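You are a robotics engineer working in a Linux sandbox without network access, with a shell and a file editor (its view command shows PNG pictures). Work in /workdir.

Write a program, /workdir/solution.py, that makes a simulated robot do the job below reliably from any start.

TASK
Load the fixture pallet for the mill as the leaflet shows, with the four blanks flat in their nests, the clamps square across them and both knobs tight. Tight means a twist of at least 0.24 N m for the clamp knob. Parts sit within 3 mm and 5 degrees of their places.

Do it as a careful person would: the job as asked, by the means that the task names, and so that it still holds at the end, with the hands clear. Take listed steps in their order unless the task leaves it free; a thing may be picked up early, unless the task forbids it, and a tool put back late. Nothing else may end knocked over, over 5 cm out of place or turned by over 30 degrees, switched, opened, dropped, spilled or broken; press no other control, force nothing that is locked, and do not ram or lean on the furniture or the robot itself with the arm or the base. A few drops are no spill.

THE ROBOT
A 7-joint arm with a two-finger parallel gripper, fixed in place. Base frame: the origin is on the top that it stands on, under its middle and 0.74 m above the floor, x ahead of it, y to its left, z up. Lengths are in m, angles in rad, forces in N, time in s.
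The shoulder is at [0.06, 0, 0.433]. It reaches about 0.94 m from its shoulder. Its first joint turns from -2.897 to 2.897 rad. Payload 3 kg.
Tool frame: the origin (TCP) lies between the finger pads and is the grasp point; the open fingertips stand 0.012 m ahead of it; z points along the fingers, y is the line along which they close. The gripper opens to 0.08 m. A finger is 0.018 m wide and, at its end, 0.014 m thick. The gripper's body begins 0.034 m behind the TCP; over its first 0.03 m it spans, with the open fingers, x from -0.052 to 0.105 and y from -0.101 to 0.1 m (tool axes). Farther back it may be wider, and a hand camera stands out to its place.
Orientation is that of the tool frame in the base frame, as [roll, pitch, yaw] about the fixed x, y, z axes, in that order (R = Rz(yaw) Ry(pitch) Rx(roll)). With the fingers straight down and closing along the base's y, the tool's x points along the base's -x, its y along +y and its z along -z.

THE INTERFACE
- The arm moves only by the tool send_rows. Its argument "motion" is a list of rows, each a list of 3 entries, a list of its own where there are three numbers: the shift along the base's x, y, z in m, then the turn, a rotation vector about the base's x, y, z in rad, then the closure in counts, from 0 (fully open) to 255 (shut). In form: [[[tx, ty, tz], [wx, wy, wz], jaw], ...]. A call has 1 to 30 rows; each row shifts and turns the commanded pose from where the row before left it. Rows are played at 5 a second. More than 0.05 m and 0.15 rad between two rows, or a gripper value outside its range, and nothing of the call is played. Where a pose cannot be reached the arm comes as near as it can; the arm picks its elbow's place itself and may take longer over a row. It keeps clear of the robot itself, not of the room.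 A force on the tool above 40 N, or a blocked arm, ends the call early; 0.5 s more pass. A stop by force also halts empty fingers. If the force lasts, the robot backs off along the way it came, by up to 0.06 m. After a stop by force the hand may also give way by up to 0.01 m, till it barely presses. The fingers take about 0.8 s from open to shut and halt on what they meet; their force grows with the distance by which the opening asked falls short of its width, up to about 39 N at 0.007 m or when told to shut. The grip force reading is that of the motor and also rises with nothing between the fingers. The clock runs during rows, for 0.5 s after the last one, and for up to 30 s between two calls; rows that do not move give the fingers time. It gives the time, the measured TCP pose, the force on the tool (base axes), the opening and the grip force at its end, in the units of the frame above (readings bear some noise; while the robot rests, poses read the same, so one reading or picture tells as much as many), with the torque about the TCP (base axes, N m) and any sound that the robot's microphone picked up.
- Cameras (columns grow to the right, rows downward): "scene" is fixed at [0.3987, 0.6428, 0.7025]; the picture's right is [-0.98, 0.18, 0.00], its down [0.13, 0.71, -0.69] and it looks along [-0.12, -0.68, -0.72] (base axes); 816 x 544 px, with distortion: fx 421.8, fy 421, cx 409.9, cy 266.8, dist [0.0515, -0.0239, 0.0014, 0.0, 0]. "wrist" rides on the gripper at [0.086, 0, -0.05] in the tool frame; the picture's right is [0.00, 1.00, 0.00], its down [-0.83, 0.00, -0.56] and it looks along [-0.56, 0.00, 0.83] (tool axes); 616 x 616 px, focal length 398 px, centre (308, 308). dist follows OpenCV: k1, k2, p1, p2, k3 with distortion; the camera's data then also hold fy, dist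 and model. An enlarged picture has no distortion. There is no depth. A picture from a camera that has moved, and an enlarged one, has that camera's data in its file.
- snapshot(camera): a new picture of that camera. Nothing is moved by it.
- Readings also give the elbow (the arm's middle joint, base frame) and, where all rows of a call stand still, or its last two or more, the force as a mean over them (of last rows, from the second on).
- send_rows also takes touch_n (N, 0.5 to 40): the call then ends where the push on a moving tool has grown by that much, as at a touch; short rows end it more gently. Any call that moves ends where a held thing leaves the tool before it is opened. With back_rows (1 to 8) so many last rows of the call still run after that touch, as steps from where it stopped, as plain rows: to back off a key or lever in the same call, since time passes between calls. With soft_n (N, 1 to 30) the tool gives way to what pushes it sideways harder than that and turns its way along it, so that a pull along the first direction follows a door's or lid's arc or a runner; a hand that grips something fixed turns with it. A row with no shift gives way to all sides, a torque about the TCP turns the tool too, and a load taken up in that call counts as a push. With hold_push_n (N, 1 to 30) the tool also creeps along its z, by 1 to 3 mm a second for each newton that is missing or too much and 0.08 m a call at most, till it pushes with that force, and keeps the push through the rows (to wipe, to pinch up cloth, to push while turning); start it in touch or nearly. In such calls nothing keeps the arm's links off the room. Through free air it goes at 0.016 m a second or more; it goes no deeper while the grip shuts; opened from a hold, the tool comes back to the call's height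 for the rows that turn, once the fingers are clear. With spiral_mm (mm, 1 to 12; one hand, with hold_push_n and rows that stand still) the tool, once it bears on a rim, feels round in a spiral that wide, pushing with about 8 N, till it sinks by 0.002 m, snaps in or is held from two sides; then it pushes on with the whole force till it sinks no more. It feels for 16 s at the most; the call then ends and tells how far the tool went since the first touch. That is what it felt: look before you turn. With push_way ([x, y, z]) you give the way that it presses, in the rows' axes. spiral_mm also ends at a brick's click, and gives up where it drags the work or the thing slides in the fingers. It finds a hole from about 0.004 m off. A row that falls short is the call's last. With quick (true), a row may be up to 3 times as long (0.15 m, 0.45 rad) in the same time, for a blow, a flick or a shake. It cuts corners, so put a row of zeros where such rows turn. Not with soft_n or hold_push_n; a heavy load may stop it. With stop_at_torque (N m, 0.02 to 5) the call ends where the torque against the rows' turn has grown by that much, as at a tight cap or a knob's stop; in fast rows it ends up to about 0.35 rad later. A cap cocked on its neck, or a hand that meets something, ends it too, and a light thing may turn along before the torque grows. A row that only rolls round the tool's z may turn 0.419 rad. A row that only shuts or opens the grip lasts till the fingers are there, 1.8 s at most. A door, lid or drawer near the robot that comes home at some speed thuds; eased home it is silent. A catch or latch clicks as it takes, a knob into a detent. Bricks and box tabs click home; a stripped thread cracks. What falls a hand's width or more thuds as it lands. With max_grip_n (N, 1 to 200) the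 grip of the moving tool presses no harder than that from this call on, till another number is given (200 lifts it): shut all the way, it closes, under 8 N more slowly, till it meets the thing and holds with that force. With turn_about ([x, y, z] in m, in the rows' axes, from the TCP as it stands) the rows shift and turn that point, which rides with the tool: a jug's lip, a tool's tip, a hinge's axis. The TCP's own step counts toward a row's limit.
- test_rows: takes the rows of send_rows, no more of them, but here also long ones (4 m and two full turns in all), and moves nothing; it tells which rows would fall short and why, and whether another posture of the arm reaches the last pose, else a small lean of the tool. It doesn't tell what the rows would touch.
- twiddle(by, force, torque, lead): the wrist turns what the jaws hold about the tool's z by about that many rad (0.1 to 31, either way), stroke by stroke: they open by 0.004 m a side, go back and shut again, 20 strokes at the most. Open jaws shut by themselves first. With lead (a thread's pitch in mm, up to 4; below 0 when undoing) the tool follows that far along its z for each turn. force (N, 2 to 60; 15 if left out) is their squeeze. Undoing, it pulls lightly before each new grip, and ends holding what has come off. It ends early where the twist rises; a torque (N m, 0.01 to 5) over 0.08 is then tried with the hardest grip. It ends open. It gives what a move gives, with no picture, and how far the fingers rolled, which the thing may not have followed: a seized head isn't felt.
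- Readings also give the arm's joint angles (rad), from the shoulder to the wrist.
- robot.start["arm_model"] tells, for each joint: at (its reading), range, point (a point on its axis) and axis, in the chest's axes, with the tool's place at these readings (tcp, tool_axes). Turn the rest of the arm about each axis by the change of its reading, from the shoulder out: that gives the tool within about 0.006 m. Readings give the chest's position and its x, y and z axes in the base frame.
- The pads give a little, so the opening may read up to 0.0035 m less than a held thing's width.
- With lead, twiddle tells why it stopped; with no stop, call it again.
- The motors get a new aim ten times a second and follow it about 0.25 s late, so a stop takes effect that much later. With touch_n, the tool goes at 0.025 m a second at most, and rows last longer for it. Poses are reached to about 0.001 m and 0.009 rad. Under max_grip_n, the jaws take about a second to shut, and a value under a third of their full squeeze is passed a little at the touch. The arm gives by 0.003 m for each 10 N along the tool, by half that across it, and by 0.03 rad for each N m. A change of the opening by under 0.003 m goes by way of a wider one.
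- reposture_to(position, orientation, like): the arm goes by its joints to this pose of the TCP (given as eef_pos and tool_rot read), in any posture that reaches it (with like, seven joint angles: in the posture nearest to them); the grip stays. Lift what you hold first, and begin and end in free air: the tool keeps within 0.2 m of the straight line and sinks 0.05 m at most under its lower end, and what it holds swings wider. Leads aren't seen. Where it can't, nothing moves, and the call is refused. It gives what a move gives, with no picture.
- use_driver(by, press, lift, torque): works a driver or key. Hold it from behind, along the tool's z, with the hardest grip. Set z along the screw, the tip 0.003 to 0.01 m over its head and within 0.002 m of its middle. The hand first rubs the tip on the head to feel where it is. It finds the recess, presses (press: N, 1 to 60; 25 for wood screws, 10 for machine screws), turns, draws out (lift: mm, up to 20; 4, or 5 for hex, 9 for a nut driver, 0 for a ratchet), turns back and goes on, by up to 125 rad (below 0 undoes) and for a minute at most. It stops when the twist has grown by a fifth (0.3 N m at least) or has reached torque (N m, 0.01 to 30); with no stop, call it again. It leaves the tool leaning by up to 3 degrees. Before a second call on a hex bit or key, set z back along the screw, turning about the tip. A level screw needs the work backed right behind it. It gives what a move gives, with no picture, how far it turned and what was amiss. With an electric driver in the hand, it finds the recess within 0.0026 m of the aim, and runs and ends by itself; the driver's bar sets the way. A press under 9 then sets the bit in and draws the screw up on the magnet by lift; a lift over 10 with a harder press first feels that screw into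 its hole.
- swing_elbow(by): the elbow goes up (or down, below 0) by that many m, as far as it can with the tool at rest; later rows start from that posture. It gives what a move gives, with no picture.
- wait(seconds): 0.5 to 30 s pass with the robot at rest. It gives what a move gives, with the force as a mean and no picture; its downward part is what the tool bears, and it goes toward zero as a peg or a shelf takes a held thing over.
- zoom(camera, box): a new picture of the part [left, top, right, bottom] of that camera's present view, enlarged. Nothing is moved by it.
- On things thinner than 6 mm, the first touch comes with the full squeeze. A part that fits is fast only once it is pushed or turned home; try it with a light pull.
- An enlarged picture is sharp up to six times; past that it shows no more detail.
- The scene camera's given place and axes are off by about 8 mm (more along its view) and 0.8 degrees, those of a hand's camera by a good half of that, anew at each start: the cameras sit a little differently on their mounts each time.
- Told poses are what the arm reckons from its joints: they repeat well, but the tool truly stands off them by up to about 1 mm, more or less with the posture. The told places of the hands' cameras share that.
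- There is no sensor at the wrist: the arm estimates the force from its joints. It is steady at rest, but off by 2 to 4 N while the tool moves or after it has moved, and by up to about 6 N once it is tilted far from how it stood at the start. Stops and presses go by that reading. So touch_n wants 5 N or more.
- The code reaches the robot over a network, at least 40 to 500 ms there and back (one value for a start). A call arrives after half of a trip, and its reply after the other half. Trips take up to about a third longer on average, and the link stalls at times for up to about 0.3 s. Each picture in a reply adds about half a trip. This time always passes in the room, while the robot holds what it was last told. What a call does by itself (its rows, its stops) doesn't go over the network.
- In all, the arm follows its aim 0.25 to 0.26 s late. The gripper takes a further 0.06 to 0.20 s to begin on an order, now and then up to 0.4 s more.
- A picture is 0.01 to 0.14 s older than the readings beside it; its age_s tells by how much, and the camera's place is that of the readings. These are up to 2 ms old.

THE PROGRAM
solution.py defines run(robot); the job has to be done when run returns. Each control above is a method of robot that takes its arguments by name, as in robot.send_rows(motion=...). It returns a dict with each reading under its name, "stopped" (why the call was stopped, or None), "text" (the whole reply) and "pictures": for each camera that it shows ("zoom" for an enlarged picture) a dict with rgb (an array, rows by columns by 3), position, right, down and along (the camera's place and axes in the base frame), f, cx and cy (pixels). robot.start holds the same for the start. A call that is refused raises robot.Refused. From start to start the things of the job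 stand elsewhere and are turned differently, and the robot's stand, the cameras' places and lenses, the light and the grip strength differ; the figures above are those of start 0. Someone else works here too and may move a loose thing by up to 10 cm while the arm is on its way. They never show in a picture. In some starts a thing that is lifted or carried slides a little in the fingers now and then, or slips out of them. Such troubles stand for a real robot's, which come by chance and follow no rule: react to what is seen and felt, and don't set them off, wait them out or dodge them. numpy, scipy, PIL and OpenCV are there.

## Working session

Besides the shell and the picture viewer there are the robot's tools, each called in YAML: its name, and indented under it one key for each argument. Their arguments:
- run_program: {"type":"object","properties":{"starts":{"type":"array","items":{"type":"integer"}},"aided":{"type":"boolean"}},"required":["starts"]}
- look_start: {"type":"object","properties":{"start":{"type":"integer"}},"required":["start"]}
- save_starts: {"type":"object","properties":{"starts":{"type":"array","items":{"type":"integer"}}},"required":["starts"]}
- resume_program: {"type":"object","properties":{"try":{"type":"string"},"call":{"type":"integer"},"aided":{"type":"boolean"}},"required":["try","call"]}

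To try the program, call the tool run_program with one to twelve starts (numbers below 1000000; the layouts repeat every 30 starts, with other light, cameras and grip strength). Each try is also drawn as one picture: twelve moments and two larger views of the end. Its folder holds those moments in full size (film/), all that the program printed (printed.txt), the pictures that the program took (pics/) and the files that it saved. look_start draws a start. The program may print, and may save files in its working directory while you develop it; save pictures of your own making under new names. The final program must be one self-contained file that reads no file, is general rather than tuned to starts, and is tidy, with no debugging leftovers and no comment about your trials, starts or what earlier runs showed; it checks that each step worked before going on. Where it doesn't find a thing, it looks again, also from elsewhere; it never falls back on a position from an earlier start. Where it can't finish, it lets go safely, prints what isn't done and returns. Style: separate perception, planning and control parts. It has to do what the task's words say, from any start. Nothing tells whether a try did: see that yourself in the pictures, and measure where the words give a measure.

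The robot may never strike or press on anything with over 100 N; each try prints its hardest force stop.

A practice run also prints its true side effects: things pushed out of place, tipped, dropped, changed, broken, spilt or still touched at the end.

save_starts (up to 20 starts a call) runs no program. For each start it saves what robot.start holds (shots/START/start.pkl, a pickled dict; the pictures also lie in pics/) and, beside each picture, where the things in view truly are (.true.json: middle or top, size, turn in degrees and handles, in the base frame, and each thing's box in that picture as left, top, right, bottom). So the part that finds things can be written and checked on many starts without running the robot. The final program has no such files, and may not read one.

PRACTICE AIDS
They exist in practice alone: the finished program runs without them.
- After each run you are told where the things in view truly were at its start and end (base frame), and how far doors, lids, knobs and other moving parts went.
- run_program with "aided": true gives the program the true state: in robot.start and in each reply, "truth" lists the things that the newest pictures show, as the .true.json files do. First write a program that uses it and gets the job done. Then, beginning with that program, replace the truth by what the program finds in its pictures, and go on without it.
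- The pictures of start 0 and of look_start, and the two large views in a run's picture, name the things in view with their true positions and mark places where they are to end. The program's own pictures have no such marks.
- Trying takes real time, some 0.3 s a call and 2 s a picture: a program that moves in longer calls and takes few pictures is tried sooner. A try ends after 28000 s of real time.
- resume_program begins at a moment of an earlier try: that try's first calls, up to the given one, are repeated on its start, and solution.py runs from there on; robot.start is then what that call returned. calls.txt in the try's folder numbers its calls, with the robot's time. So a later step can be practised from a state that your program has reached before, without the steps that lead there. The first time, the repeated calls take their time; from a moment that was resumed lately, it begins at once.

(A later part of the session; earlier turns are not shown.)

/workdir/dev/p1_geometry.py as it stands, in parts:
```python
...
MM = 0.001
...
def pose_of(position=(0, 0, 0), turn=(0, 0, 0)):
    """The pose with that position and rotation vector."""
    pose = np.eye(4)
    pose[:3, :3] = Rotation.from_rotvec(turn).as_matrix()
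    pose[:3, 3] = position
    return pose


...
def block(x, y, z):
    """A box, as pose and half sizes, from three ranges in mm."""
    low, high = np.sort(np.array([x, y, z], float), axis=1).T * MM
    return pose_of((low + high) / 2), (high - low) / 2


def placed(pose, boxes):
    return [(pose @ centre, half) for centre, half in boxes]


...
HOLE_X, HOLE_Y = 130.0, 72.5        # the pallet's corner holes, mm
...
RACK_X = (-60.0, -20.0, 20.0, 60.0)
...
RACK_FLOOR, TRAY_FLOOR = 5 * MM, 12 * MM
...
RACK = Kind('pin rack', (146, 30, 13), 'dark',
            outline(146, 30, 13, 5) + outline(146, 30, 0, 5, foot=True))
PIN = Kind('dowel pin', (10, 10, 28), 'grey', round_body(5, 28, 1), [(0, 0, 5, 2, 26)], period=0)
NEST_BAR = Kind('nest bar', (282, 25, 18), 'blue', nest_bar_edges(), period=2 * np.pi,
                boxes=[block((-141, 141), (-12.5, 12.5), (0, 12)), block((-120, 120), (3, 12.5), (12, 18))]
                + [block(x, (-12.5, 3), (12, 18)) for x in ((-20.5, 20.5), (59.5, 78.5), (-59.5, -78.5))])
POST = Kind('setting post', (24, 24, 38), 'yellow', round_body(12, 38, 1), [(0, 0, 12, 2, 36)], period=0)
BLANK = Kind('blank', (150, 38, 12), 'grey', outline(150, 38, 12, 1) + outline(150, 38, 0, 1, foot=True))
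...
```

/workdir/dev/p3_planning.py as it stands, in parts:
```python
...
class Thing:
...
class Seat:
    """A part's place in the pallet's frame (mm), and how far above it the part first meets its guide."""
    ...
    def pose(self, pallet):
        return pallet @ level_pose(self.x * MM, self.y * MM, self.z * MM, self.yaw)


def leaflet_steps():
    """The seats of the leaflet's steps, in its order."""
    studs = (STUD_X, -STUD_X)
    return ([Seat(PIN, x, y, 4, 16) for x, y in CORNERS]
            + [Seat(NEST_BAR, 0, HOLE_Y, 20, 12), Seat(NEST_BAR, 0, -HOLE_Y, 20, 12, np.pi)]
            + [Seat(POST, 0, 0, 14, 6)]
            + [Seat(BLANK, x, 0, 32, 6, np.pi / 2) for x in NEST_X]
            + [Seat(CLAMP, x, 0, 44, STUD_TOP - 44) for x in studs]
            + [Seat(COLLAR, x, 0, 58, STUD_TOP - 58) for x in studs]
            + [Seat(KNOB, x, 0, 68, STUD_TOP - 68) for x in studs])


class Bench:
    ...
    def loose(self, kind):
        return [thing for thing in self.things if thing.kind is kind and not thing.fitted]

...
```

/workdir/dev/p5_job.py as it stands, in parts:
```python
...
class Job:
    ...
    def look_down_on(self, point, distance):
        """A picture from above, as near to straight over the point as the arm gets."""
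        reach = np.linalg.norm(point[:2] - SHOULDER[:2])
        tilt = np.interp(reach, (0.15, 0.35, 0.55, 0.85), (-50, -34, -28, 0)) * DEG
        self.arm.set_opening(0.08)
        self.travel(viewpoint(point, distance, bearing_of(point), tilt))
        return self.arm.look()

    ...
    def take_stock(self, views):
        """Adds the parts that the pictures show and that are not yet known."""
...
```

```bash
cd /workdir/dev; cat p4_control.py p5_job.py dbg.py build.sh
```

```text
# ======================================================================================
# Control: rows for the arm, the fingers and the camera
# ======================================================================================

class Setback(Exception):
    """A try at a step went wrong; the step may be tried again."""


class Arm:
    ROW_SHIFT, ROW_TURN = 0.045, 0.14
    SHUT = 255

    def __init__(self, robot):
        self.robot, self.camera = robot, Camera()
        self.jaw = 0
        self._note(robot.start)
        self.aim = self.tool

    def _note(self, reply):
        self.tool = pose_of(reply['eef_pos'], Rotation.from_euler('xyz', reply['tool_rot']).as_rotvec())
        self.opening, self.force = reply['grip_width'], np.array(reply['ft_force'])
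        self.joints = np.array(reply['joint angles'])
        return reply

    def _rows(self, poses):
        return [[(end[:3, 3] - start[:3, 3]).tolist(), turn_between(start, end).tolist(), self.jaw]
                for start, end in zip([self.aim] + poses, poses)]

    def play(self, poses, **options):
        """Goes through the poses, a row each. Returns why it was stopped, or None."""
        for first in range(0, len(poses), 30):
            part = poses[first:first + 30]
            reply = self._note(self.robot.send_rows(motion=self._rows(part), **options))
            shift, turn = self.tool[:3, 3] - part[-1][:3, 3], turn_between(part[-1], self.tool)
            if reply['stopped'] or np.linalg.norm(shift) > 12 * MM or np.linalg.norm(turn) > 0.08:
                self.aim = self.tool
                return reply['stopped'] or 'fell short'
            if np.linalg.norm(shift) > 2.5 * MM or np.linalg.norm(turn) > 0.02:
                self.aim = self.tool
            else:
                self.aim = between(part[-1], self.tool, [0.35])[0]
        return None

    def glide(self, waypoints, pace=1.0, **options):
        """Goes straight from waypoint to waypoint, easing in and out of each."""
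        poses = []
        for start, end in zip([self.aim] + waypoints, waypoints):
            shift, turn = extent_of(start, end)
            if shift < 1e-5 and turn < 1e-4:
                continue
            rows = int(np.ceil(max(shift / self.ROW_SHIFT, turn / self.ROW_TURN) / pace))
            steps = np.r_[0.3, 0.7, np.ones(rows - 1), 0.6, 0.25] if rows > 1 else np.ones(2)
            poses += between(start, end, np.cumsum(steps) / steps.sum())
        return self.play(poses + [waypoints[-1]], **options)

    def creep(self, end, step, touch):
        """Goes slowly in a straight line and stops at a touch of so many newtons."""
        rows = max(1, int(np.ceil(extent_of(self.aim, end)[0] / step)))
        return self.play(between(self.aim, end, np.arange(1, rows + 1) / rows), touch_n=touch)

    def settle(self, end, within=0.6 * MM):
        """Takes up what is left of the error at a pose in free air."""
        for _ in range(3):
            if (np.linalg.norm(end[:2, 3] - self.tool[:2, 3]) < within
                    and np.linalg.norm(turn_between(self.tool, end)) < 0.007):
                return
            self.aim = between(self.aim, self.tool, [0.6])[0]
            self.play([end, end])

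    def can_follow(self, waypoints):
        poses = [pose for start, end in zip([self.aim] + waypoints, waypoints)
                 for pose in between(start, end, np.linspace(0, 1, int(extent_of(start, end)[1] / 1.0) + 2)[1:])]
        try:
            return not self.robot.test_rows(motion=self._rows(poses)).get('would fall short')
        except self.robot.Refused:
            return False

    def set_opening(self, opening):
        """Sets the fingers for the rows to come."""
        self.jaw = int(np.clip(round(self.SHUT * (1 - opening / 0.08)), 0, self.SHUT))

    def work_fingers(self, opening):
        """Opens or shuts the fingers with the arm at rest."""
        self.set_opening(opening)
        self._note(self.robot.send_rows(motion=self._rows([self.aim] * 3)))

    def call(self, control, **arguments):
        """Runs one of the robot's own routines, which leaves the hand wherever it ends."""
        reply = self._note(getattr(self.robot, control)(**arguments))
        self.aim = self.tool
        return reply

    def look(self):
        return View(self.camera, self.robot.snapshot(camera='wrist')['pictures']['wrist'], self.tool, self.opening)


# ======================================================================================
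# The job
# ======================================================================================

STOCK = {RACK: 1, NEST_BAR: 2, CLAMP: 2, POST: 1, BLANK: 4, KNOB: 2, COLLAR: 2}


class Job:
    def __init__(self, robot):
        self.arm, self.bench = Arm(robot), Bench()
        self.seats = leaflet_steps()
        self.held = self.load = None

    # ---- getting about

    def travel(self, end):
        """Moves through free air."""
        stopped = self.arm.glide(route(self.bench, self.arm.tool, end, self.held, self.load), 0.7 if self.held else 1.0)
        self.check_hold()
        if stopped:
            raise Setback(f'the arm was stopped on its way: {stopped}')

    def check_hold(self):
        if self.held and abs(self.arm.opening - self.held.kind.width) > 4.5 * MM:
            raise Setback(f'the {self.held.kind.name} is not in the fingers')

    def look_down_on(self, point, distance):
        """A picture from above, as near to straight over the point as the arm gets."""
        reach = np.linalg.norm(point[:2] - SHOULDER[:2])
        tilt = np.interp(reach, (0.15, 0.35, 0.55, 0.85), (-50, -34, -28, 0)) * DEG
        self.arm.set_opening(0.08)
        self.travel(viewpoint(point, distance, bearing_of(point), tilt))
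        return self.arm.look()

    # ---- finding things

    def survey(self):
        """Finds the pallet, calibrates the camera on it, and finds the leaflet and the parts."""
        arm, bench = self.arm, self.bench
        bearings = sorted(np.array([-45, -10, 25]) * DEG, reverse=bearing_of(arm.tool[:3, 3]) > -10 * DEG)
        arm.glide([at_height(arm.aim, 0.42)])
        views = [self.look_down_on(SHOULDER * (1, 1, 0) + 0.45 * np.array([np.cos(b), np.sin(b), 0]), 0.56)
                 for b in bearings]
        arm.camera.learn_mat(views)
        fits = [(fit, view) for view in views for fit in find_parts(view, PALLET, 0, view.eye[:2, 3], 0.4)]
        pallet = max(fits, key=lambda found: found[0].support)[0].pose
        pallet = level_pose(*pallet[:3, 3], bearing_of(pallet[:3, 3]) + wrap(yaw_of(pallet) - bearing_of(pallet[:3, 3]), np.pi))
        views.append(self.look_down_on(pallet[:3, 3], 0.5))
        bench.pallet = pallet
        bench.furniture = find_leaflet(views, pallet)
        close = []
        for x, y, distance, heading, tilt in ((0, 0, 0.3, 0, -34), (-0.07, 0, 0.22, 0, 5), (0.06, 0, 0.25, 80, 0),
                                              (0.08, 0, 0.24, -80, 0), (-0.08, 0, 0.24, -80, -15)):
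            self.travel(viewpoint(apply(pallet, (x, y, 0.02)), distance, yaw_of(pallet) + heading * DEG, tilt * DEG))
            close.append(arm.look())
        bench.pallet, misfit = calibrate(arm.camera, close + [views[-1]] + [view for _, view in fits], pallet)
        bench.furniture = find_leaflet(views, bench.pallet)
        self.take_stock(views)
        corners = np.array([thing.pose[:2, 3] for thing in bench.things], np.float32)
        hull = cv2.convexHull(corners)
        bench.spots = np.array([(x, y, bench.level) for x, y in product(np.arange(-0.7, 0.7, 0.02), repeat=2)
                                if 0.3 < np.hypot(x - SHOULDER[0], y) < 0.6
                                and cv2.pointPolygonTest(hull, (x, y), False) > 0])

    def take_stock(self, views):
        """Adds the parts that the pictures show and that are not yet known."""
        bench = self.bench
        for kind, count in STOCK.items():
            floor, ground = (TRAY_FLOOR, 'yellow') if kind is BLANK else (0, 'mat')
            fits = [fit for view in views
                    for fit in find_parts(view, kind, bench.level + floor, view.eye[:2, 3], 0.45, ground)]
            for fit in sorted(fits, key=lambda fit: -fit.support):
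                if sum(thing.kind is kind for thing in bench.things) < count and not bench.taken(fit.pose):
                    bench.things.append(Thing(kind, fit.pose))
        for rack in bench.loose(RACK):
            bench.things += [Thing(PIN, rack.pose @ pose_of((x * MM, 0, RACK_FLOOR))) for x in RACK_X]
        for blank in bench.loose(BLANK):
            bench.furniture += placed(blank.pose, [block((-98, 98), (-46, 46), (-12, -0.5))])

    # ---- handling

    def choose(self, moves, thing):
        """The best of the moves that the arm can carry out."""
        tried = []
        for move in moves:
            if len(tried) < 30 and not any(np.allclose(move.pick, pick) for pick in tried):
                tried.append(move.pick)
                if self.arm.can_follow(route(self.bench, self.arm.tool, self.above(move.pick)) + [move.pick]):
                    return move
        return None

    @staticmethod
    def above(pick):
        return shifted(pick, -0.06 * pick[:3, 2])

    def pick(self, thing, move):
        arm, kind = self.arm, thing.kind
        arm.set_opening(move.grip.opening)
        self.travel(self.above(move.pick))
        fit = fit_level(arm.look(), kind, thing.pose, 5, self.bench.boxes(but=thing))
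        if fit.support < 0.35:
            raise Setback(f'the {kind.name} is not where it was')
        thing.pose = fit.pose
        pick = thing.pose @ move.grip.hold
        near = shifted(pick, -(kind.height - HANDLING[kind].tips * MM + 5 * MM) * pick[:3, 2])
        arm.glide([near], 0.4)
        arm.settle(near)
        if arm.creep(pick, 3 * MM, 8):
            raise Setback(f'the fingers met something on the way to the {kind.name}')
        arm.work_fingers(0)
        self.held, self.load = thing, inverse(arm.tool) @ thing.pose
        if not kind.period:
            self.load[:3, :3] = inverse(move.grip.hold)[:3, :3]
        self.check_hold()
        arm.glide([shifted(arm.aim, 0.03 * UP)], 0.2)

    def measure_load(self):
        """Sees how the part sits in the fingers."""
        view = self.arm.look()
        kind = self.held.kind
        guess = view.tool @ self.load
        turned = level_pose(0, 0, 0, 0 if kind.period else heading_of(view.tool) - yaw_of(guess))
        fit = fit_pose(view, kind, guess @ turned, (3, 1.5, 3, 0, 3, 1 if kind.period else 0), (1, 1, 1, 0.5, 1.5, 1 if kind.period else 0))
        pallet = fit_pose(view, PALLET, self.bench.pallet, (2, 2, 0, 0, 0, 0), (1, 1, 0, 0, 0, 0), self.bench.boxes(but=self.held)[1:] + placed(fit.pose, kind.boxes))
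        self.load = inverse(view.tool) @ fit.pose @ inverse(turned)

    def insert(self, seat, goal):
        arm = self.arm
        lead_in = seat.lead_in * MM
        self.travel(shifted(goal, (lead_in + 0.018) * UP) @ inverse(self.load))
        self.measure_load()
        home = goal @ inverse(self.load)
        entry = shifted(home, (lead_in + 3 * MM) * UP)
        arm.glide([entry], 0.3)
        arm.settle(entry)
        if seat.kind is KNOB:
            arm.creep(shifted(home, (lead_in - 4 * MM) * UP), 0.7 * MM, 6)
            for _ in range(4):
                reply = arm.call('twiddle', by=31, lead=1.25, torque=0.32)
                if 'twist' in reply['text']:
                    break
            arm.set_opening(arm.opening)
        else:
            arm.creep(shifted(home, -4 * MM * UP), 1.2 * MM, 10)
        print('   left', (arm.tool[:3, 3] - home[:3, 3]) / MM)

    def release(self, opening):
        arm = self.arm
        self.held.pose = arm.tool @ self.load
        self.held = None
        arm.work_fingers(opening)
        arm.glide([shifted(arm.aim, -0.06 * arm.aim[:3, 2])], 0.4)

    def fit_part(self, seat):
        bench = self.bench
        options = [(moves_to_seat(bench, thing, seat), thing) for thing in bench.loose(seat.kind)]
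        for moves, thing in sorted(options, key=lambda option: option[0][0].cost if option[0] else np.inf):
            move = self.choose(moves, thing)
            if move:
                break
        else:
            thing = options[0][1]
            move = self.choose(moves_to_spot(bench, thing), thing)
            self.pick(thing, move)
            self.travel(shifted(move.goal, 6 * MM * UP) @ move.grip.hold)
            self.arm.creep(move.goal @ move.grip.hold, 1.5 * MM, 6)
            self.release(move.grip.opening)
            view = self.look_down_on(move.goal[:3, 3], 0.25)
            thing.pose = find_parts(view, thing.kind, bench.level, move.goal[:2, 3], 0.05)[0].pose
            return self.fit_part(seat)
        self.pick(thing, move)
        self.insert(seat, move.goal)
        self.release(move.grip.opening)
        thing.pose, thing.fitted, seat.thing = move.goal, True, thing
        fit_pose(self.arm.look(), thing.kind, move.goal, (3, 3, 3, 0, 0, 3 if thing.kind.period else 0), hiders=bench.boxes(but=thing))


def run(robot):
    job = Job(robot)
    job.survey()
    for seat in job.seats:
        job.fit_part(seat)


# ---------------- development logging (not part of the final program) ----------------
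import pickle, time, traceback
np.set_printoptions(precision=2, suppress=True, linewidth=200)
LOG=[]; FITS=[]; NPIC=[0]
def ps(p): return '(%.1f %.1f %.1f; %.1f lean %.1f)'%(*p[:3,3]*1000,yaw_of(p)/DEG,lean_of(p)/DEG)
class Spy:
    def __init__(s,r): s._r=r; s.Refused=r.Refused; s.start=r.start; s.n=0; s.keep(r.start,'start',{})
    def keep(s,d,tag,kw):
        e={k:v for k,v in d.items() if k!='pictures'}; e['tag']=tag; e['kw']=kw; e['n']=s.n
        e['pictures']={c:{k:v for k,v in p.items() if k!='rgb'} for c,p in d.get('pictures',{}).items()}
        LOG.append(e)
    def __getattr__(s,name):
        def f(**kw):
            d=getattr(s._r,name)(**kw); s.n+=1; s.keep(d,name,kw)
            if d.get('pictures'): NPIC[0]+=1
            if name=='test_rows':
                if d.get('would fall short'): print('      [%d] test:'%s.n,d['would fall short'][:90])
            elif 'eef_pos' in d:
                known=('t:','eef_pos','tool_rot','ft_force','moment','grip_width','finger_force','joint angles','elbow','chest','mean force')
                extra=[l for l in d['text'].split('\n') if not l.startswith(known)]
                o={k:v for k,v in kw.items() if k!='motion'}
                if o or extra: print('      [%d] t%.0f'%(s.n,d['t']),name,o,np.array(d['eef_pos'])*1000,'F',d['ft_force'],'M',d['moment'],'w%.1f'%(d['grip_width']*1000),extra)
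            return d
        return f
_fit_pose=fit_pose
QUIET=[0]
def fit_pose(view,kind,guess,span,slack=None,hiders=()):
    f=_fit_pose(view,kind,guess,span,slack,hiders)
    if not QUIET[0]:
        d=inverse(guess)@f.pose
        print('    fit #%d'%view.n,kind.name,'d',d[:3,3]*1000,turn_between(np.eye(4),d)/DEG,'s%.2f n%d'%(f.support,f.samples))
        FITS.append(dict(n=view.n,kind=kind.name,guess=guess,pose=f.pose,span=span,slack=slack,hiders=list(hiders),mount=view.camera.mount,mat=view.camera.mat))
    return f
_look=Arm.look
def look(self):
    v=_look(self); v.n=NPIC[0]-1; return v
Arm.look=look
def quiet(fn):
    def g(*a,**k):
        QUIET[0]+=1
        try: return fn(*a,**k)
        finally: QUIET[0]-=1
    return g
find_parts=quiet(find_parts); _cal=quiet(calibrate)
def calibrate(camera,views,pallet):
    p,m=_cal(camera,views,pallet); d=inverse(NOMINAL_MOUNT)@camera.mount
    print('calibrated',ps(p),'misfit %.2f'%m,d[:3,3]*1000,turn_between(np.eye(4),d)*1000,len(views)); return p,m
def after(cls,name,fn):
    old=getattr(cls,name)
    def g(self,*a,**k):
        r=old(self,*a,**k); fn(self,r,*a,**k); return r
    setattr(cls,name,g)
def before(cls,name,fn):
    old=getattr(cls,name)
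    def g(self,*a,**k):
        fn(self,*a,**k); return old(self,*a,**k)
    setattr(cls,name,g)
after(Job,'survey',lambda s,r: print('stock',' '.join('%s(%.0f,%.0f)'%(t.kind.name.split()[-1],*t.pose[:2,3]*1000) for t in s.bench.things)))
before(Job,'fit_part',lambda s,seat: print('==',seat.kind.name,seat.x,seat.y,'call',s.arm.robot.n,'cpu %.0f'%time.process_time()))
before(Job,'pick',lambda s,t,m: print('  pick',ps(t.pose),'hold',m.grip.hold[:3,3]*1000,'turn %.0f tilt %.0f open %.0f cost %.1f'%(wrist_turn(m.pick)/DEG,np.arccos(-m.pick[2,2])/DEG,m.grip.opening*1000,m.cost),'put turn %.0f'%(wrist_turn(m.goal@m.grip.hold)/DEG)))
after(Job,'pick',lambda s,r,t,m: print('    held w%.1f'%(s.arm.opening*1000),'load',s.load[:3,3]*1000,'F',s.arm.force,'q',s.arm.joints))
_run=run
def run(robot):
    try: _run(Spy(robot))
    except Exception: print(traceback.format_exc())
    finally: pickle.dump(LOG,open('log.pkl','wb')); pickle.dump(FITS,open('fits.pkl','wb')); print('END cpu %.0f'%time.process_time())
#!/bin/bash
cd /workdir/dev; cat p1_geometry.py p2_perception.py p3_planning.py p4_control.py p5_job.py "$@" > ../solution.py; python3 -c "
import sys; sys.dont_write_bytecode=True; sys.path.insert(0,'/workdir'); import solution"
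```

```bash
cd /workdir; ls runs; ls runs/007_start0; grep -v "joints allow" runs/007_start0/printed.txt | cut -c1-220 | head -120; cat dev/u.py dev/tu.py dev/mont.py
```

```text
001_start0
003_start0
004_start0
005_start0
006_start13
006_start2
006_start3
006_start8
007_start0
calls.txt
film
film.png
fits.pkl
log.pkl
pics
printed.txt
solution.py
calibrated (572.6 134.3 -0.2; 45.0 lean 0.0) misfit 0.43 [0.66 0.25 0.86] [-1.25 -3.3  -2.98] 7
stock rack(482,319) bar(418,21) bar(474,-134) clamp(277,-67) clamp(239,153) post(401,230) blank(811,336) blank(839,278) knob(391,-199) knob(321,24) collar(356,164) collar(429,170) pin(426,299) pin(464,312) pin(501,325) p
== dowel pin 130.0 72.5 call 19 cpu 25
  pick (539.1 338.5 4.8; 19.1 lean 0.0) hold [ 0.   0.  30.5] turn -1 tilt 0 open 20 cost 1.3 put turn 3
    fit #9 dowel pin d [2.52 0.79 0.  ] [ 0. -0. -0.] s0.42 n90
    held w9.0 load [-0.05 -0.18 30.64] F [ 1.1 -0.3 -2. ] q [ 0.86  0.81 -0.21  1.96  0.39  0.42 -0.25]
    fit #10 dowel pin d [ 0.98  0.13 -0.19] [ 0.01 -0.58  0.  ] s0.53 n59
    fit #10 pallet d [-0.05 -0.19 -0.  ] [-0.  0.  0.] s0.73 n173
   left [0.1  0.17 1.9 ]
    fit #11 dowel pin d [-0.04 -0.2   1.45] [0. 0. 0.] s0.41 n82
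== dowel pin -130.0 72.5 call 33 cpu 26
  pick (501.3 325.5 4.8; 19.1 lean 0.0) hold [ 0.   0.  30.5] turn -2 tilt 0 open 20 cost 1.2 put turn 1
    fit #12 dowel pin d [3.23 1.14 0.  ] [-0.  0. -0.] s0.51 n90
    held w9.0 load [-0.28  0.6  30.84] F [ 2.4 -1.6 -2.6] q [ 0.86  0.74 -0.18  2.1   0.39  0.32 -0.24]
    fit #13 dowel pin d [ 0.45 -0.49  0.06] [ 0.34 -0.19 -0.  ] s0.54 n61
    fit #13 pallet d [-0.16  0.09 -0.  ] [ 0. -0. -0.] s0.57 n437
   left [0.23 0.11 1.85]
    fit #14 dowel pin d [0.17 0.16 1.36] [ 0. -0. -0.] s0.50 n80
== dowel pin 130.0 -72.5 call 48 cpu 27
  pick (425.7 299.3 4.8; 19.1 lean 0.0) hold [ 0.   0.  30.5] turn 10 tilt 0 open 20 cost 1.4 put turn 15
    fit #15 dowel pin d [3.4  0.87 0.  ] [ 0. -0. -0.] s0.51 n90
    held w9.0 load [ 0.03 -0.38 30.24] F [ 1.1 -0.4 -1.8] q [ 0.86  0.64 -0.1   2.36  0.4   0.17 -0.47]
    fit #16 dowel pin d [ 0.26  0.3  -0.21] [-0.08 -0.37 -0.  ] s0.59 n59
    fit #16 pallet d [ 0.16 -0.15 -0.  ] [ 0.  0. -0.] s0.75 n153
   left [ 0.47 -0.04  1.69]
    fit #17 dowel pin d [0.89 0.23 1.24] [-0. -0. -0.] s0.41 n80
== dowel pin -130.0 -72.5 call 62 cpu 28
  pick (463.5 312.4 4.8; 19.1 lean 0.0) hold [ 0.   0.  30.5] turn -4 tilt 0 open 20 cost 1.4 put turn -29
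    fit #18 dowel pin d [3.29 1.12 0.  ] [ 0.  0. -0.] s0.51 n90
    held w9.0 load [-0.24 -0.95 30.44] F [ 1.6 -0.5 -3.8] q [ 0.89  0.69 -0.16  2.23  0.43  0.25 -0.25]
    fit #19 dowel pin d [0.35 0.72 0.01] [-0.46 -0.38  0.  ] s0.60 n60
    fit #19 pallet d [-0.12  0.02  0.  ] [-0. -0. -0.] s0.79 n164
   left [ 0.2  -0.14  2.01]
    fit #20 dowel pin d [0.7  0.03 1.24] [-0. -0.  0.] s0.55 n80
== nest bar 0 72.5 call 76 cpu 28
  pick (417.9 20.8 -0.2; -45.4 lean 0.0) hold [ 0.  0. 16.] turn -49 tilt 0 open 31 cost 1.5 put turn 23
    fit #21 nest bar d [ 0.14 -0.2   0.  ] [-0.    0.   -0.01] s0.68 n291
    fit #21 nest bar d [-0.19 -0.39  0.  ] [-0.   -0.   -0.06] s0.45 n291
    held w24.9 load [ 0.01  0.12 15.74] F [ 2.9 -0.4 -6. ] q [ 0.3   0.64  0.    2.51  1.43 -0.   -0.33]
    fit #22 nest bar d [-0.34 -0.11 -3.98] [ 0.3  -0.02 -0.2 ] s0.62 n147
    fit #22 pallet d [-0.15 -0.15 -0.  ] [0. 0. 0.] s0.64 n152
   left [ 0.11  0.05 -0.18]
    fit #23 nest bar d [ 0.25 -0.13 -0.12] [ 0.   -0.   -0.04] s0.69 n275
== nest bar 0 -72.5 call 91 cpu 29
  pick (474.2 -133.7 -0.2; 139.4 lean 0.0) hold [ 0.  0. 16.] turn -23 tilt 0 open 31 cost 1.0 put turn 37
    fit #24 nest bar d [-0.62  0.13  0.  ] [-0.   -0.   -0.06] s0.65 n291
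    fit #24 nest bar d [ 0.6  -0.64  0.  ] [-0.    0.   -0.04] s0.42 n291
    held w24.9 load [-0.16 -0.1  16.14] F [ 0.4 -2.3 -5.7] q [ 0.07  0.69 -0.21  2.38  1.03  0.16 -0.4 ]
    fit #25 nest bar d [ 0.04  0.03 -0.19] [ 0.14 -0.1   0.11] s0.61 n133
    fit #25 pallet d [-0.53 -0.61 -0.  ] [-0.  0.  0.] s0.68 n94
   left [ 0.4  -0.29  0.01]
    fit #26 nest bar d [-0.13  0.6  -0.35] [ 0.   -0.    0.11] s0.66 n276
== setting post 0 0 call 106 cpu 30
  pick (401.1 230.1 -0.2; 0.0 lean 0.0) hold [ 0.  0. 34.] turn -4 tilt 0 open 34 cost 0.1 put turn 0
    fit #27 setting post d [-0.22  0.07 -0.  ] [-0. -0.  0.] s0.67 n117
    held w23.2 load [ 0.42  0.12 34.54] F [-0.2 -1.7 -4.4] q [ 0.72  0.58 -0.02  2.55  0.51  0.02 -0.33]
    fit #28 setting post d [ 0.34 -0.06 -0.1 ] [ 0.2   0.06 -0.  ] s0.76 n77
    fit #28 pallet d [-0.1  -0.09 -0.  ] [-0. -0.  0.] s0.58 n96
   left [ 0.58  0.27 -2.3 ]
    fit #29 setting post d [ 0.49  0.72 -2.74] [ 0.  0. -0.] s0.62 n96
== blank -98.0 0 call 123 cpu 31
  pick (811.4 336.1 11.8; 24.9 lean 0.0) hold [-28.     0.    17.02] turn 1 tilt 16 open 44 cost 5.3 put turn -56
    fit #30 blank d [ 1.19 -0.36 -0.  ] [0.   0.   0.26] s0.61 n170
    held w37.7 load [-22.7   -0.27  23.87] F [ 1.4 -0.4 -4.6] q [ 0.56  1.28 -0.21  1.09  0.35  0.52 -0.19]
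    fit #31 blank d [ 0.32  0.11 -0.41] [-0.06 -0.08 -0.09] s0.64 n115
    fit #31 pallet d [-0.1  -0.25 -0.  ] [-0. -0. -0.] s0.68 n145
   left [ 0.57 -0.22 -0.55]
    fit #32 blank d [ 0.25  0.44 -0.48] [-0.   -0.    0.06] s0.73 n146
== blank -40.0 0 call 137 cpu 31
  pick (838.5 278.4 11.8; 25.0 lean 0.0) hold [-36.     0.    17.02] turn 6 tilt 16 open 44 cost 6.5 put turn -61
    fit #33 blank d [ 0.88 -0.26 -0.  ] [0.   0.   0.04] s0.52 n170
    held w37.7 load [-30.71  -0.23  25.84] F [ 2.7 -0.3 -4.9] q [ 0.46  1.26 -0.17  1.12  0.34  0.51 -0.28]
    fit #34 blank d [ 0.68  0.2  -0.46] [ 0.14 -0.03 -0.06] s0.68 n112
    fit #34 pallet d [-0.   -0.24  0.  ] [ 0. -0. -0.] s0.59 n54
   left [ 0.    0.05 -0.38]
    fit #35 blank d [-0.83  0.16 -0.46] [-0.   -0.    0.19] s0.80 n146
== blank 40.0 0 call 154 cpu 32
Traceback (most recent call last):
  File "solution.py", line 1160, in run
    try: _run(Spy(robot))
         ~~~~^^^^^^^^^^^^
  File "solution.py", line 1094, in run
    job.fit_part(seat)
    ~~~~~~~~~~~~^^^^^^
  File "solution.py", line 1152, in g
    fn(self,*a,**k); return old(self,*a,**k)
                            ~~~^^^^^^^^^^^^^
  File "solution.py", line 1074, in fit_part
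    thing = options[0][1]
            ~~~~~~~^^^
IndexError: list index out of range

END cpu 32
import json,numpy as np,cv2,pickle
from PIL import Image
def load(path):
    d=json.load(open(path+'.json'))
    for k in ['position','right','down','along']: d[k]=np.array(d[k])
    d['rgb']=np.array(Image.open(path+'.png').convert('RGB'))
    return d
def ray(p,u,v):
    x=np.array([[[u,v]]],float)
    K=np.array([[p['f'],0,p['cx']],[0,p.get('fy',p['f']),p['cy']],[0,0,1]])
    a,b=cv2.undistortPoints(x,K,np.array(p.get('dist',[0]*5),float))[0,0]
    return p['along']+a*p['right']+b*p['down']
def onz(p,u,v,z):
    d=ray(p,u,v);return p['position']+d*(z-p['position'][2])/d[2]
from scipy.spatial.transform import Rotation as Rot
import glob,os
np.set_printoptions(precision=4,suppress=True,linewidth=200)
def runpics(run):
    """pictures of a run in order, each with the tool pose and joints of its reply"""
    log=pickle.load(open(f'{run}/log.pkl','rb')); fs=sorted(glob.glob(f'{run}/pics/*.png')); fs=[f for f in fs if '/000_' not in f]
    out=[];k=0;last=None
    for e in log[0:]:
        if 'eef_pos' in e: last=e
        if e['tag']=='start': continue
        for c,p in e['pictures'].items():
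            d=dict(p); d['file']=fs[k]; k+=1; d['rgb']=np.array(Image.open(d['file']).convert('RGB'))
            d['p']=np.array(last['eef_pos']); d['R']=Rot.from_euler('xyz',last['tool_rot']).as_matrix(); d['q']=np.array(last['joint angles']); d['own']='eef_pos' in e; d['w']=last['grip_width']
            out.append(d)
    return out
from u import *
exec(open('p1_geometry.py').read()+open('p2_perception.py').read())
def mkviews(run,cam):
    out=[]
    for d in runpics(run):
        T=np.eye(4);T[:3,:3]=d['R'];T[:3,3]=d['p']; v=View(cam,d,T,d['w']); v.file=d['file']; out.append(v)
    return out
def draw(img,view,kind,pose,col=(255,0,255),k=1,hiders=()):
    pts,n=visible_edges(view,kind,pose,hiders)
    for u,v in view.project(apply(pose,pts)): cv2.circle(img,(int(((u+.5)*k-.5)*16),int(((v+.5)*k-.5)*16)),10,col,-1,cv2.LINE_AA,4)
def ps(p): return '(%.1f %.1f %.1f; %.1f)'%(*p[:3,3]*1000,yaw_of(p)/DEG)
import sys
from PIL import Image
out,cols,w=sys.argv[1],int(sys.argv[2]),int(sys.argv[3]); fs=sys.argv[4:]
ims=[Image.open(f).convert('RGB') for f in fs]
ims=[im.resize((w,int(im.height*w/im.width)),Image.LANCZOS) for im in ims]
h=max(i.height for i in ims)
W=Image.new('RGB',(w*cols,h*((len(ims)+cols-1)//cols)))
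for k,im in enumerate(ims): W.paste(im,((k%cols)*w,(k//cols)*h))
W.save(out)
```

View /workdir/start0/pics/000_scene.png

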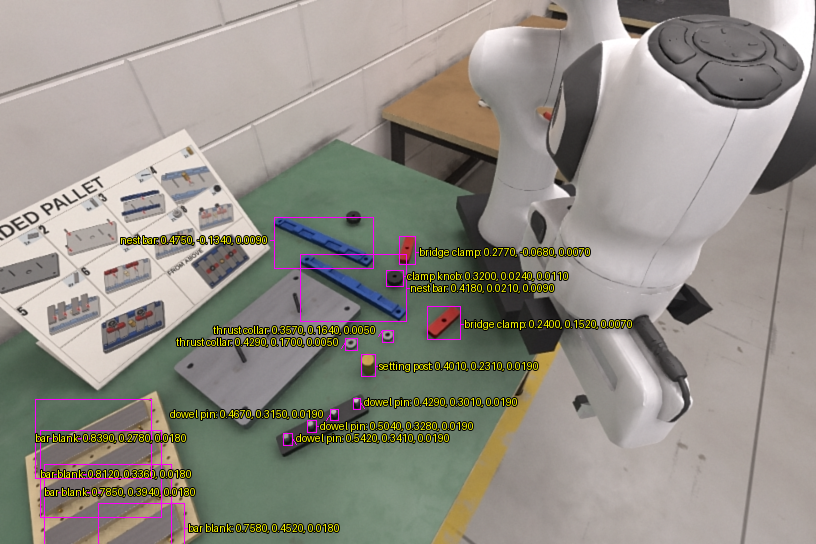

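```bash
cd /workdir; ls runs/007_start0/pics/*.png | head -50 | xargs -n1 basename | tr '\n' ' '; P=$(ls runs/007_start0/pics/*.png | grep -v /000_); set -- $P; python3 dev/mont.py /tmp/m1.png 3 500 ${1} ${2} ${3} ${4} ${5} ${6} ${7} ${8} ${9}; python3 dev/mont.py /tmp/m2.png 3 500 ${10} ${11} ${12} ${22} ${23} ${24} ${31} ${32} ${33}
```

```text
000_scene.png 000_wrist.png 004_wrist.png 006_wrist.png 009_wrist.png 012_wrist.png 014_wrist.png 017_wrist.png 019_wrist.png 022_wrist.png 024_wrist.png 028_wrist.png 036_wrist.png 043_wrist.png 047_wrist.png 056_wrist.png 062_wrist.png 066_wrist.png 073_wrist.png 080_wrist.png 083_wrist.png 091_wrist.png 097_wrist.png 100_wrist.png 109_wrist.png 114_wrist.png 118_wrist.png 126_wrist.png 131_wrist.png 135_wrist.png 142_wrist.png 150_wrist.png 154_wrist.png 160_wrist.png 166_wrist.png 169_wrist.png 176_wrist.png 185_wrist.png 
```

View /tmp/m1.png

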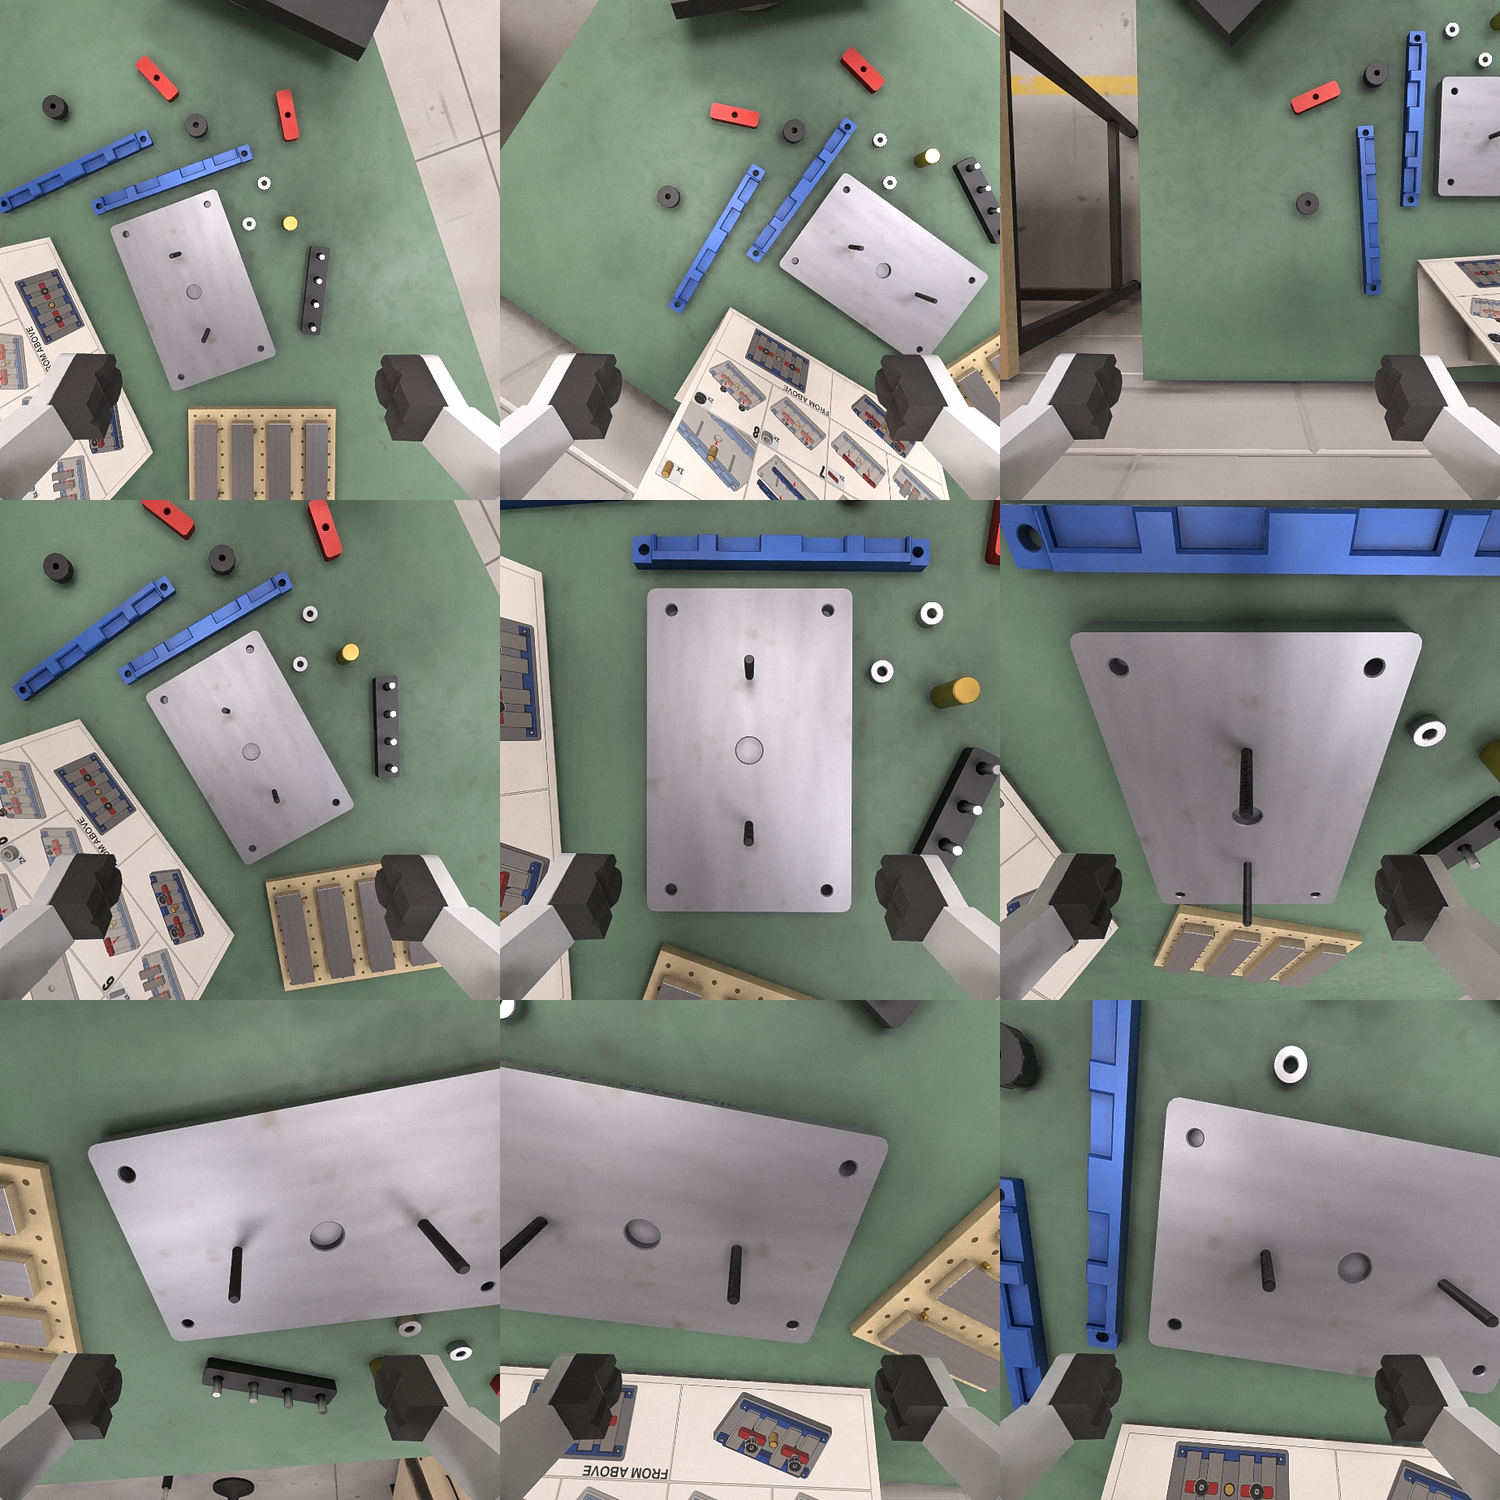

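View /tmp/m2.png

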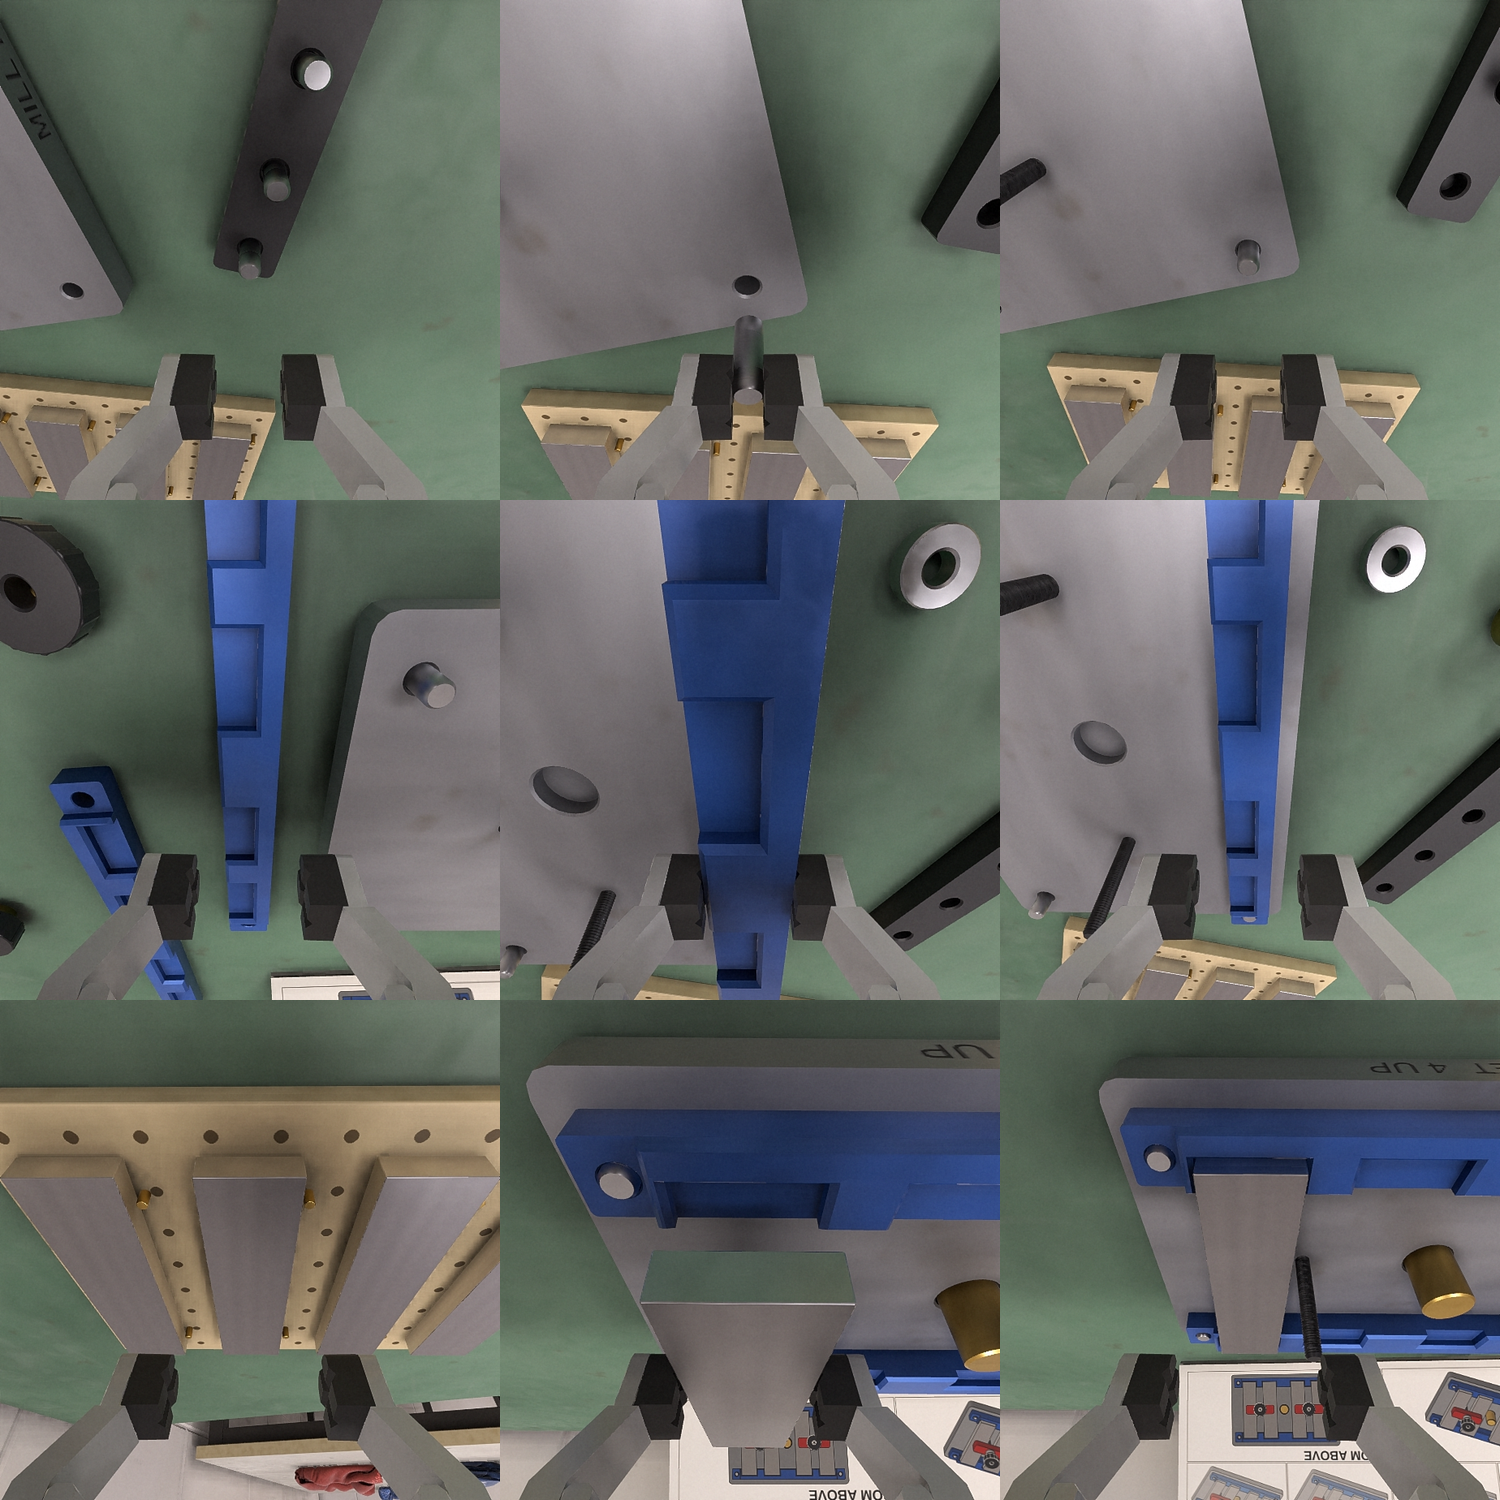

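```bash
cd /workdir/dev; python3 - <<'E'
import re
s=open('p3_planning.py').read()
s=s.replace("Seat(PIN, x, y, 4, 16)","Seat(PIN, x, y, 6, 14)").replace("Seat(NEST_BAR, 0, HOLE_Y, 20, 12), Seat(NEST_BAR, 0, -HOLE_Y, 20, 12, np.pi)","Seat(NEST_BAR, 0, HOLE_Y, 20, 14), Seat(NEST_BAR, 0, -HOLE_Y, 20, 14, np.pi)").replace("Seat(POST, 0, 0, 14, 6)","Seat(POST, 0, 0, 12, 8)")
open('p3_planning.py','w').write(s)
s=open('p5_job.py').read()
s=s.replace("""        self.take_stock(views)
        corners""","""        self.take_stock(views)
        self.take_stock([self.look_down_on(np.mean([t.pose[:3, 3] for t in bench.loose(BLANK)], axis=0), 0.4)])
        for rack in bench.loose(RACK):
            bench.things += [Thing(PIN, rack.pose @ pose_of((x * MM, 0, RACK_FLOOR))) for x in RACK_X]
        for blank in bench.loose(BLANK):
            bench.furniture += placed(blank.pose, [block((-98, 98), (-46, 46), (-12, -0.5))])
        corners""")
s=s.replace("""                    bench.things.append(Thing(kind, fit.pose))
        for rack in bench.loose(RACK):
            bench.things += [Thing(PIN, rack.pose @ pose_of((x * MM, 0, RACK_FLOOR))) for x in RACK_X]
        for blank in bench.loose(BLANK):
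            bench.furniture += placed(blank.pose, [block((-98, 98), (-46, 46), (-12, -0.5))])
""","""                    bench.things.append(Thing(kind, fit.pose))
""")
s=s.replace("if 'twist' in reply['text']:","if 'twist' in reply['text'] or 'tight' in reply['text']:")
open('p5_job.py','w').write(s)
s=open('dbg.py').read()
s=s.replace("'mean force')","'mean force','joints allow')")
open('dbg.py','w').write(s)
E
./build.sh dbg.py
```

```text
(no output)
```

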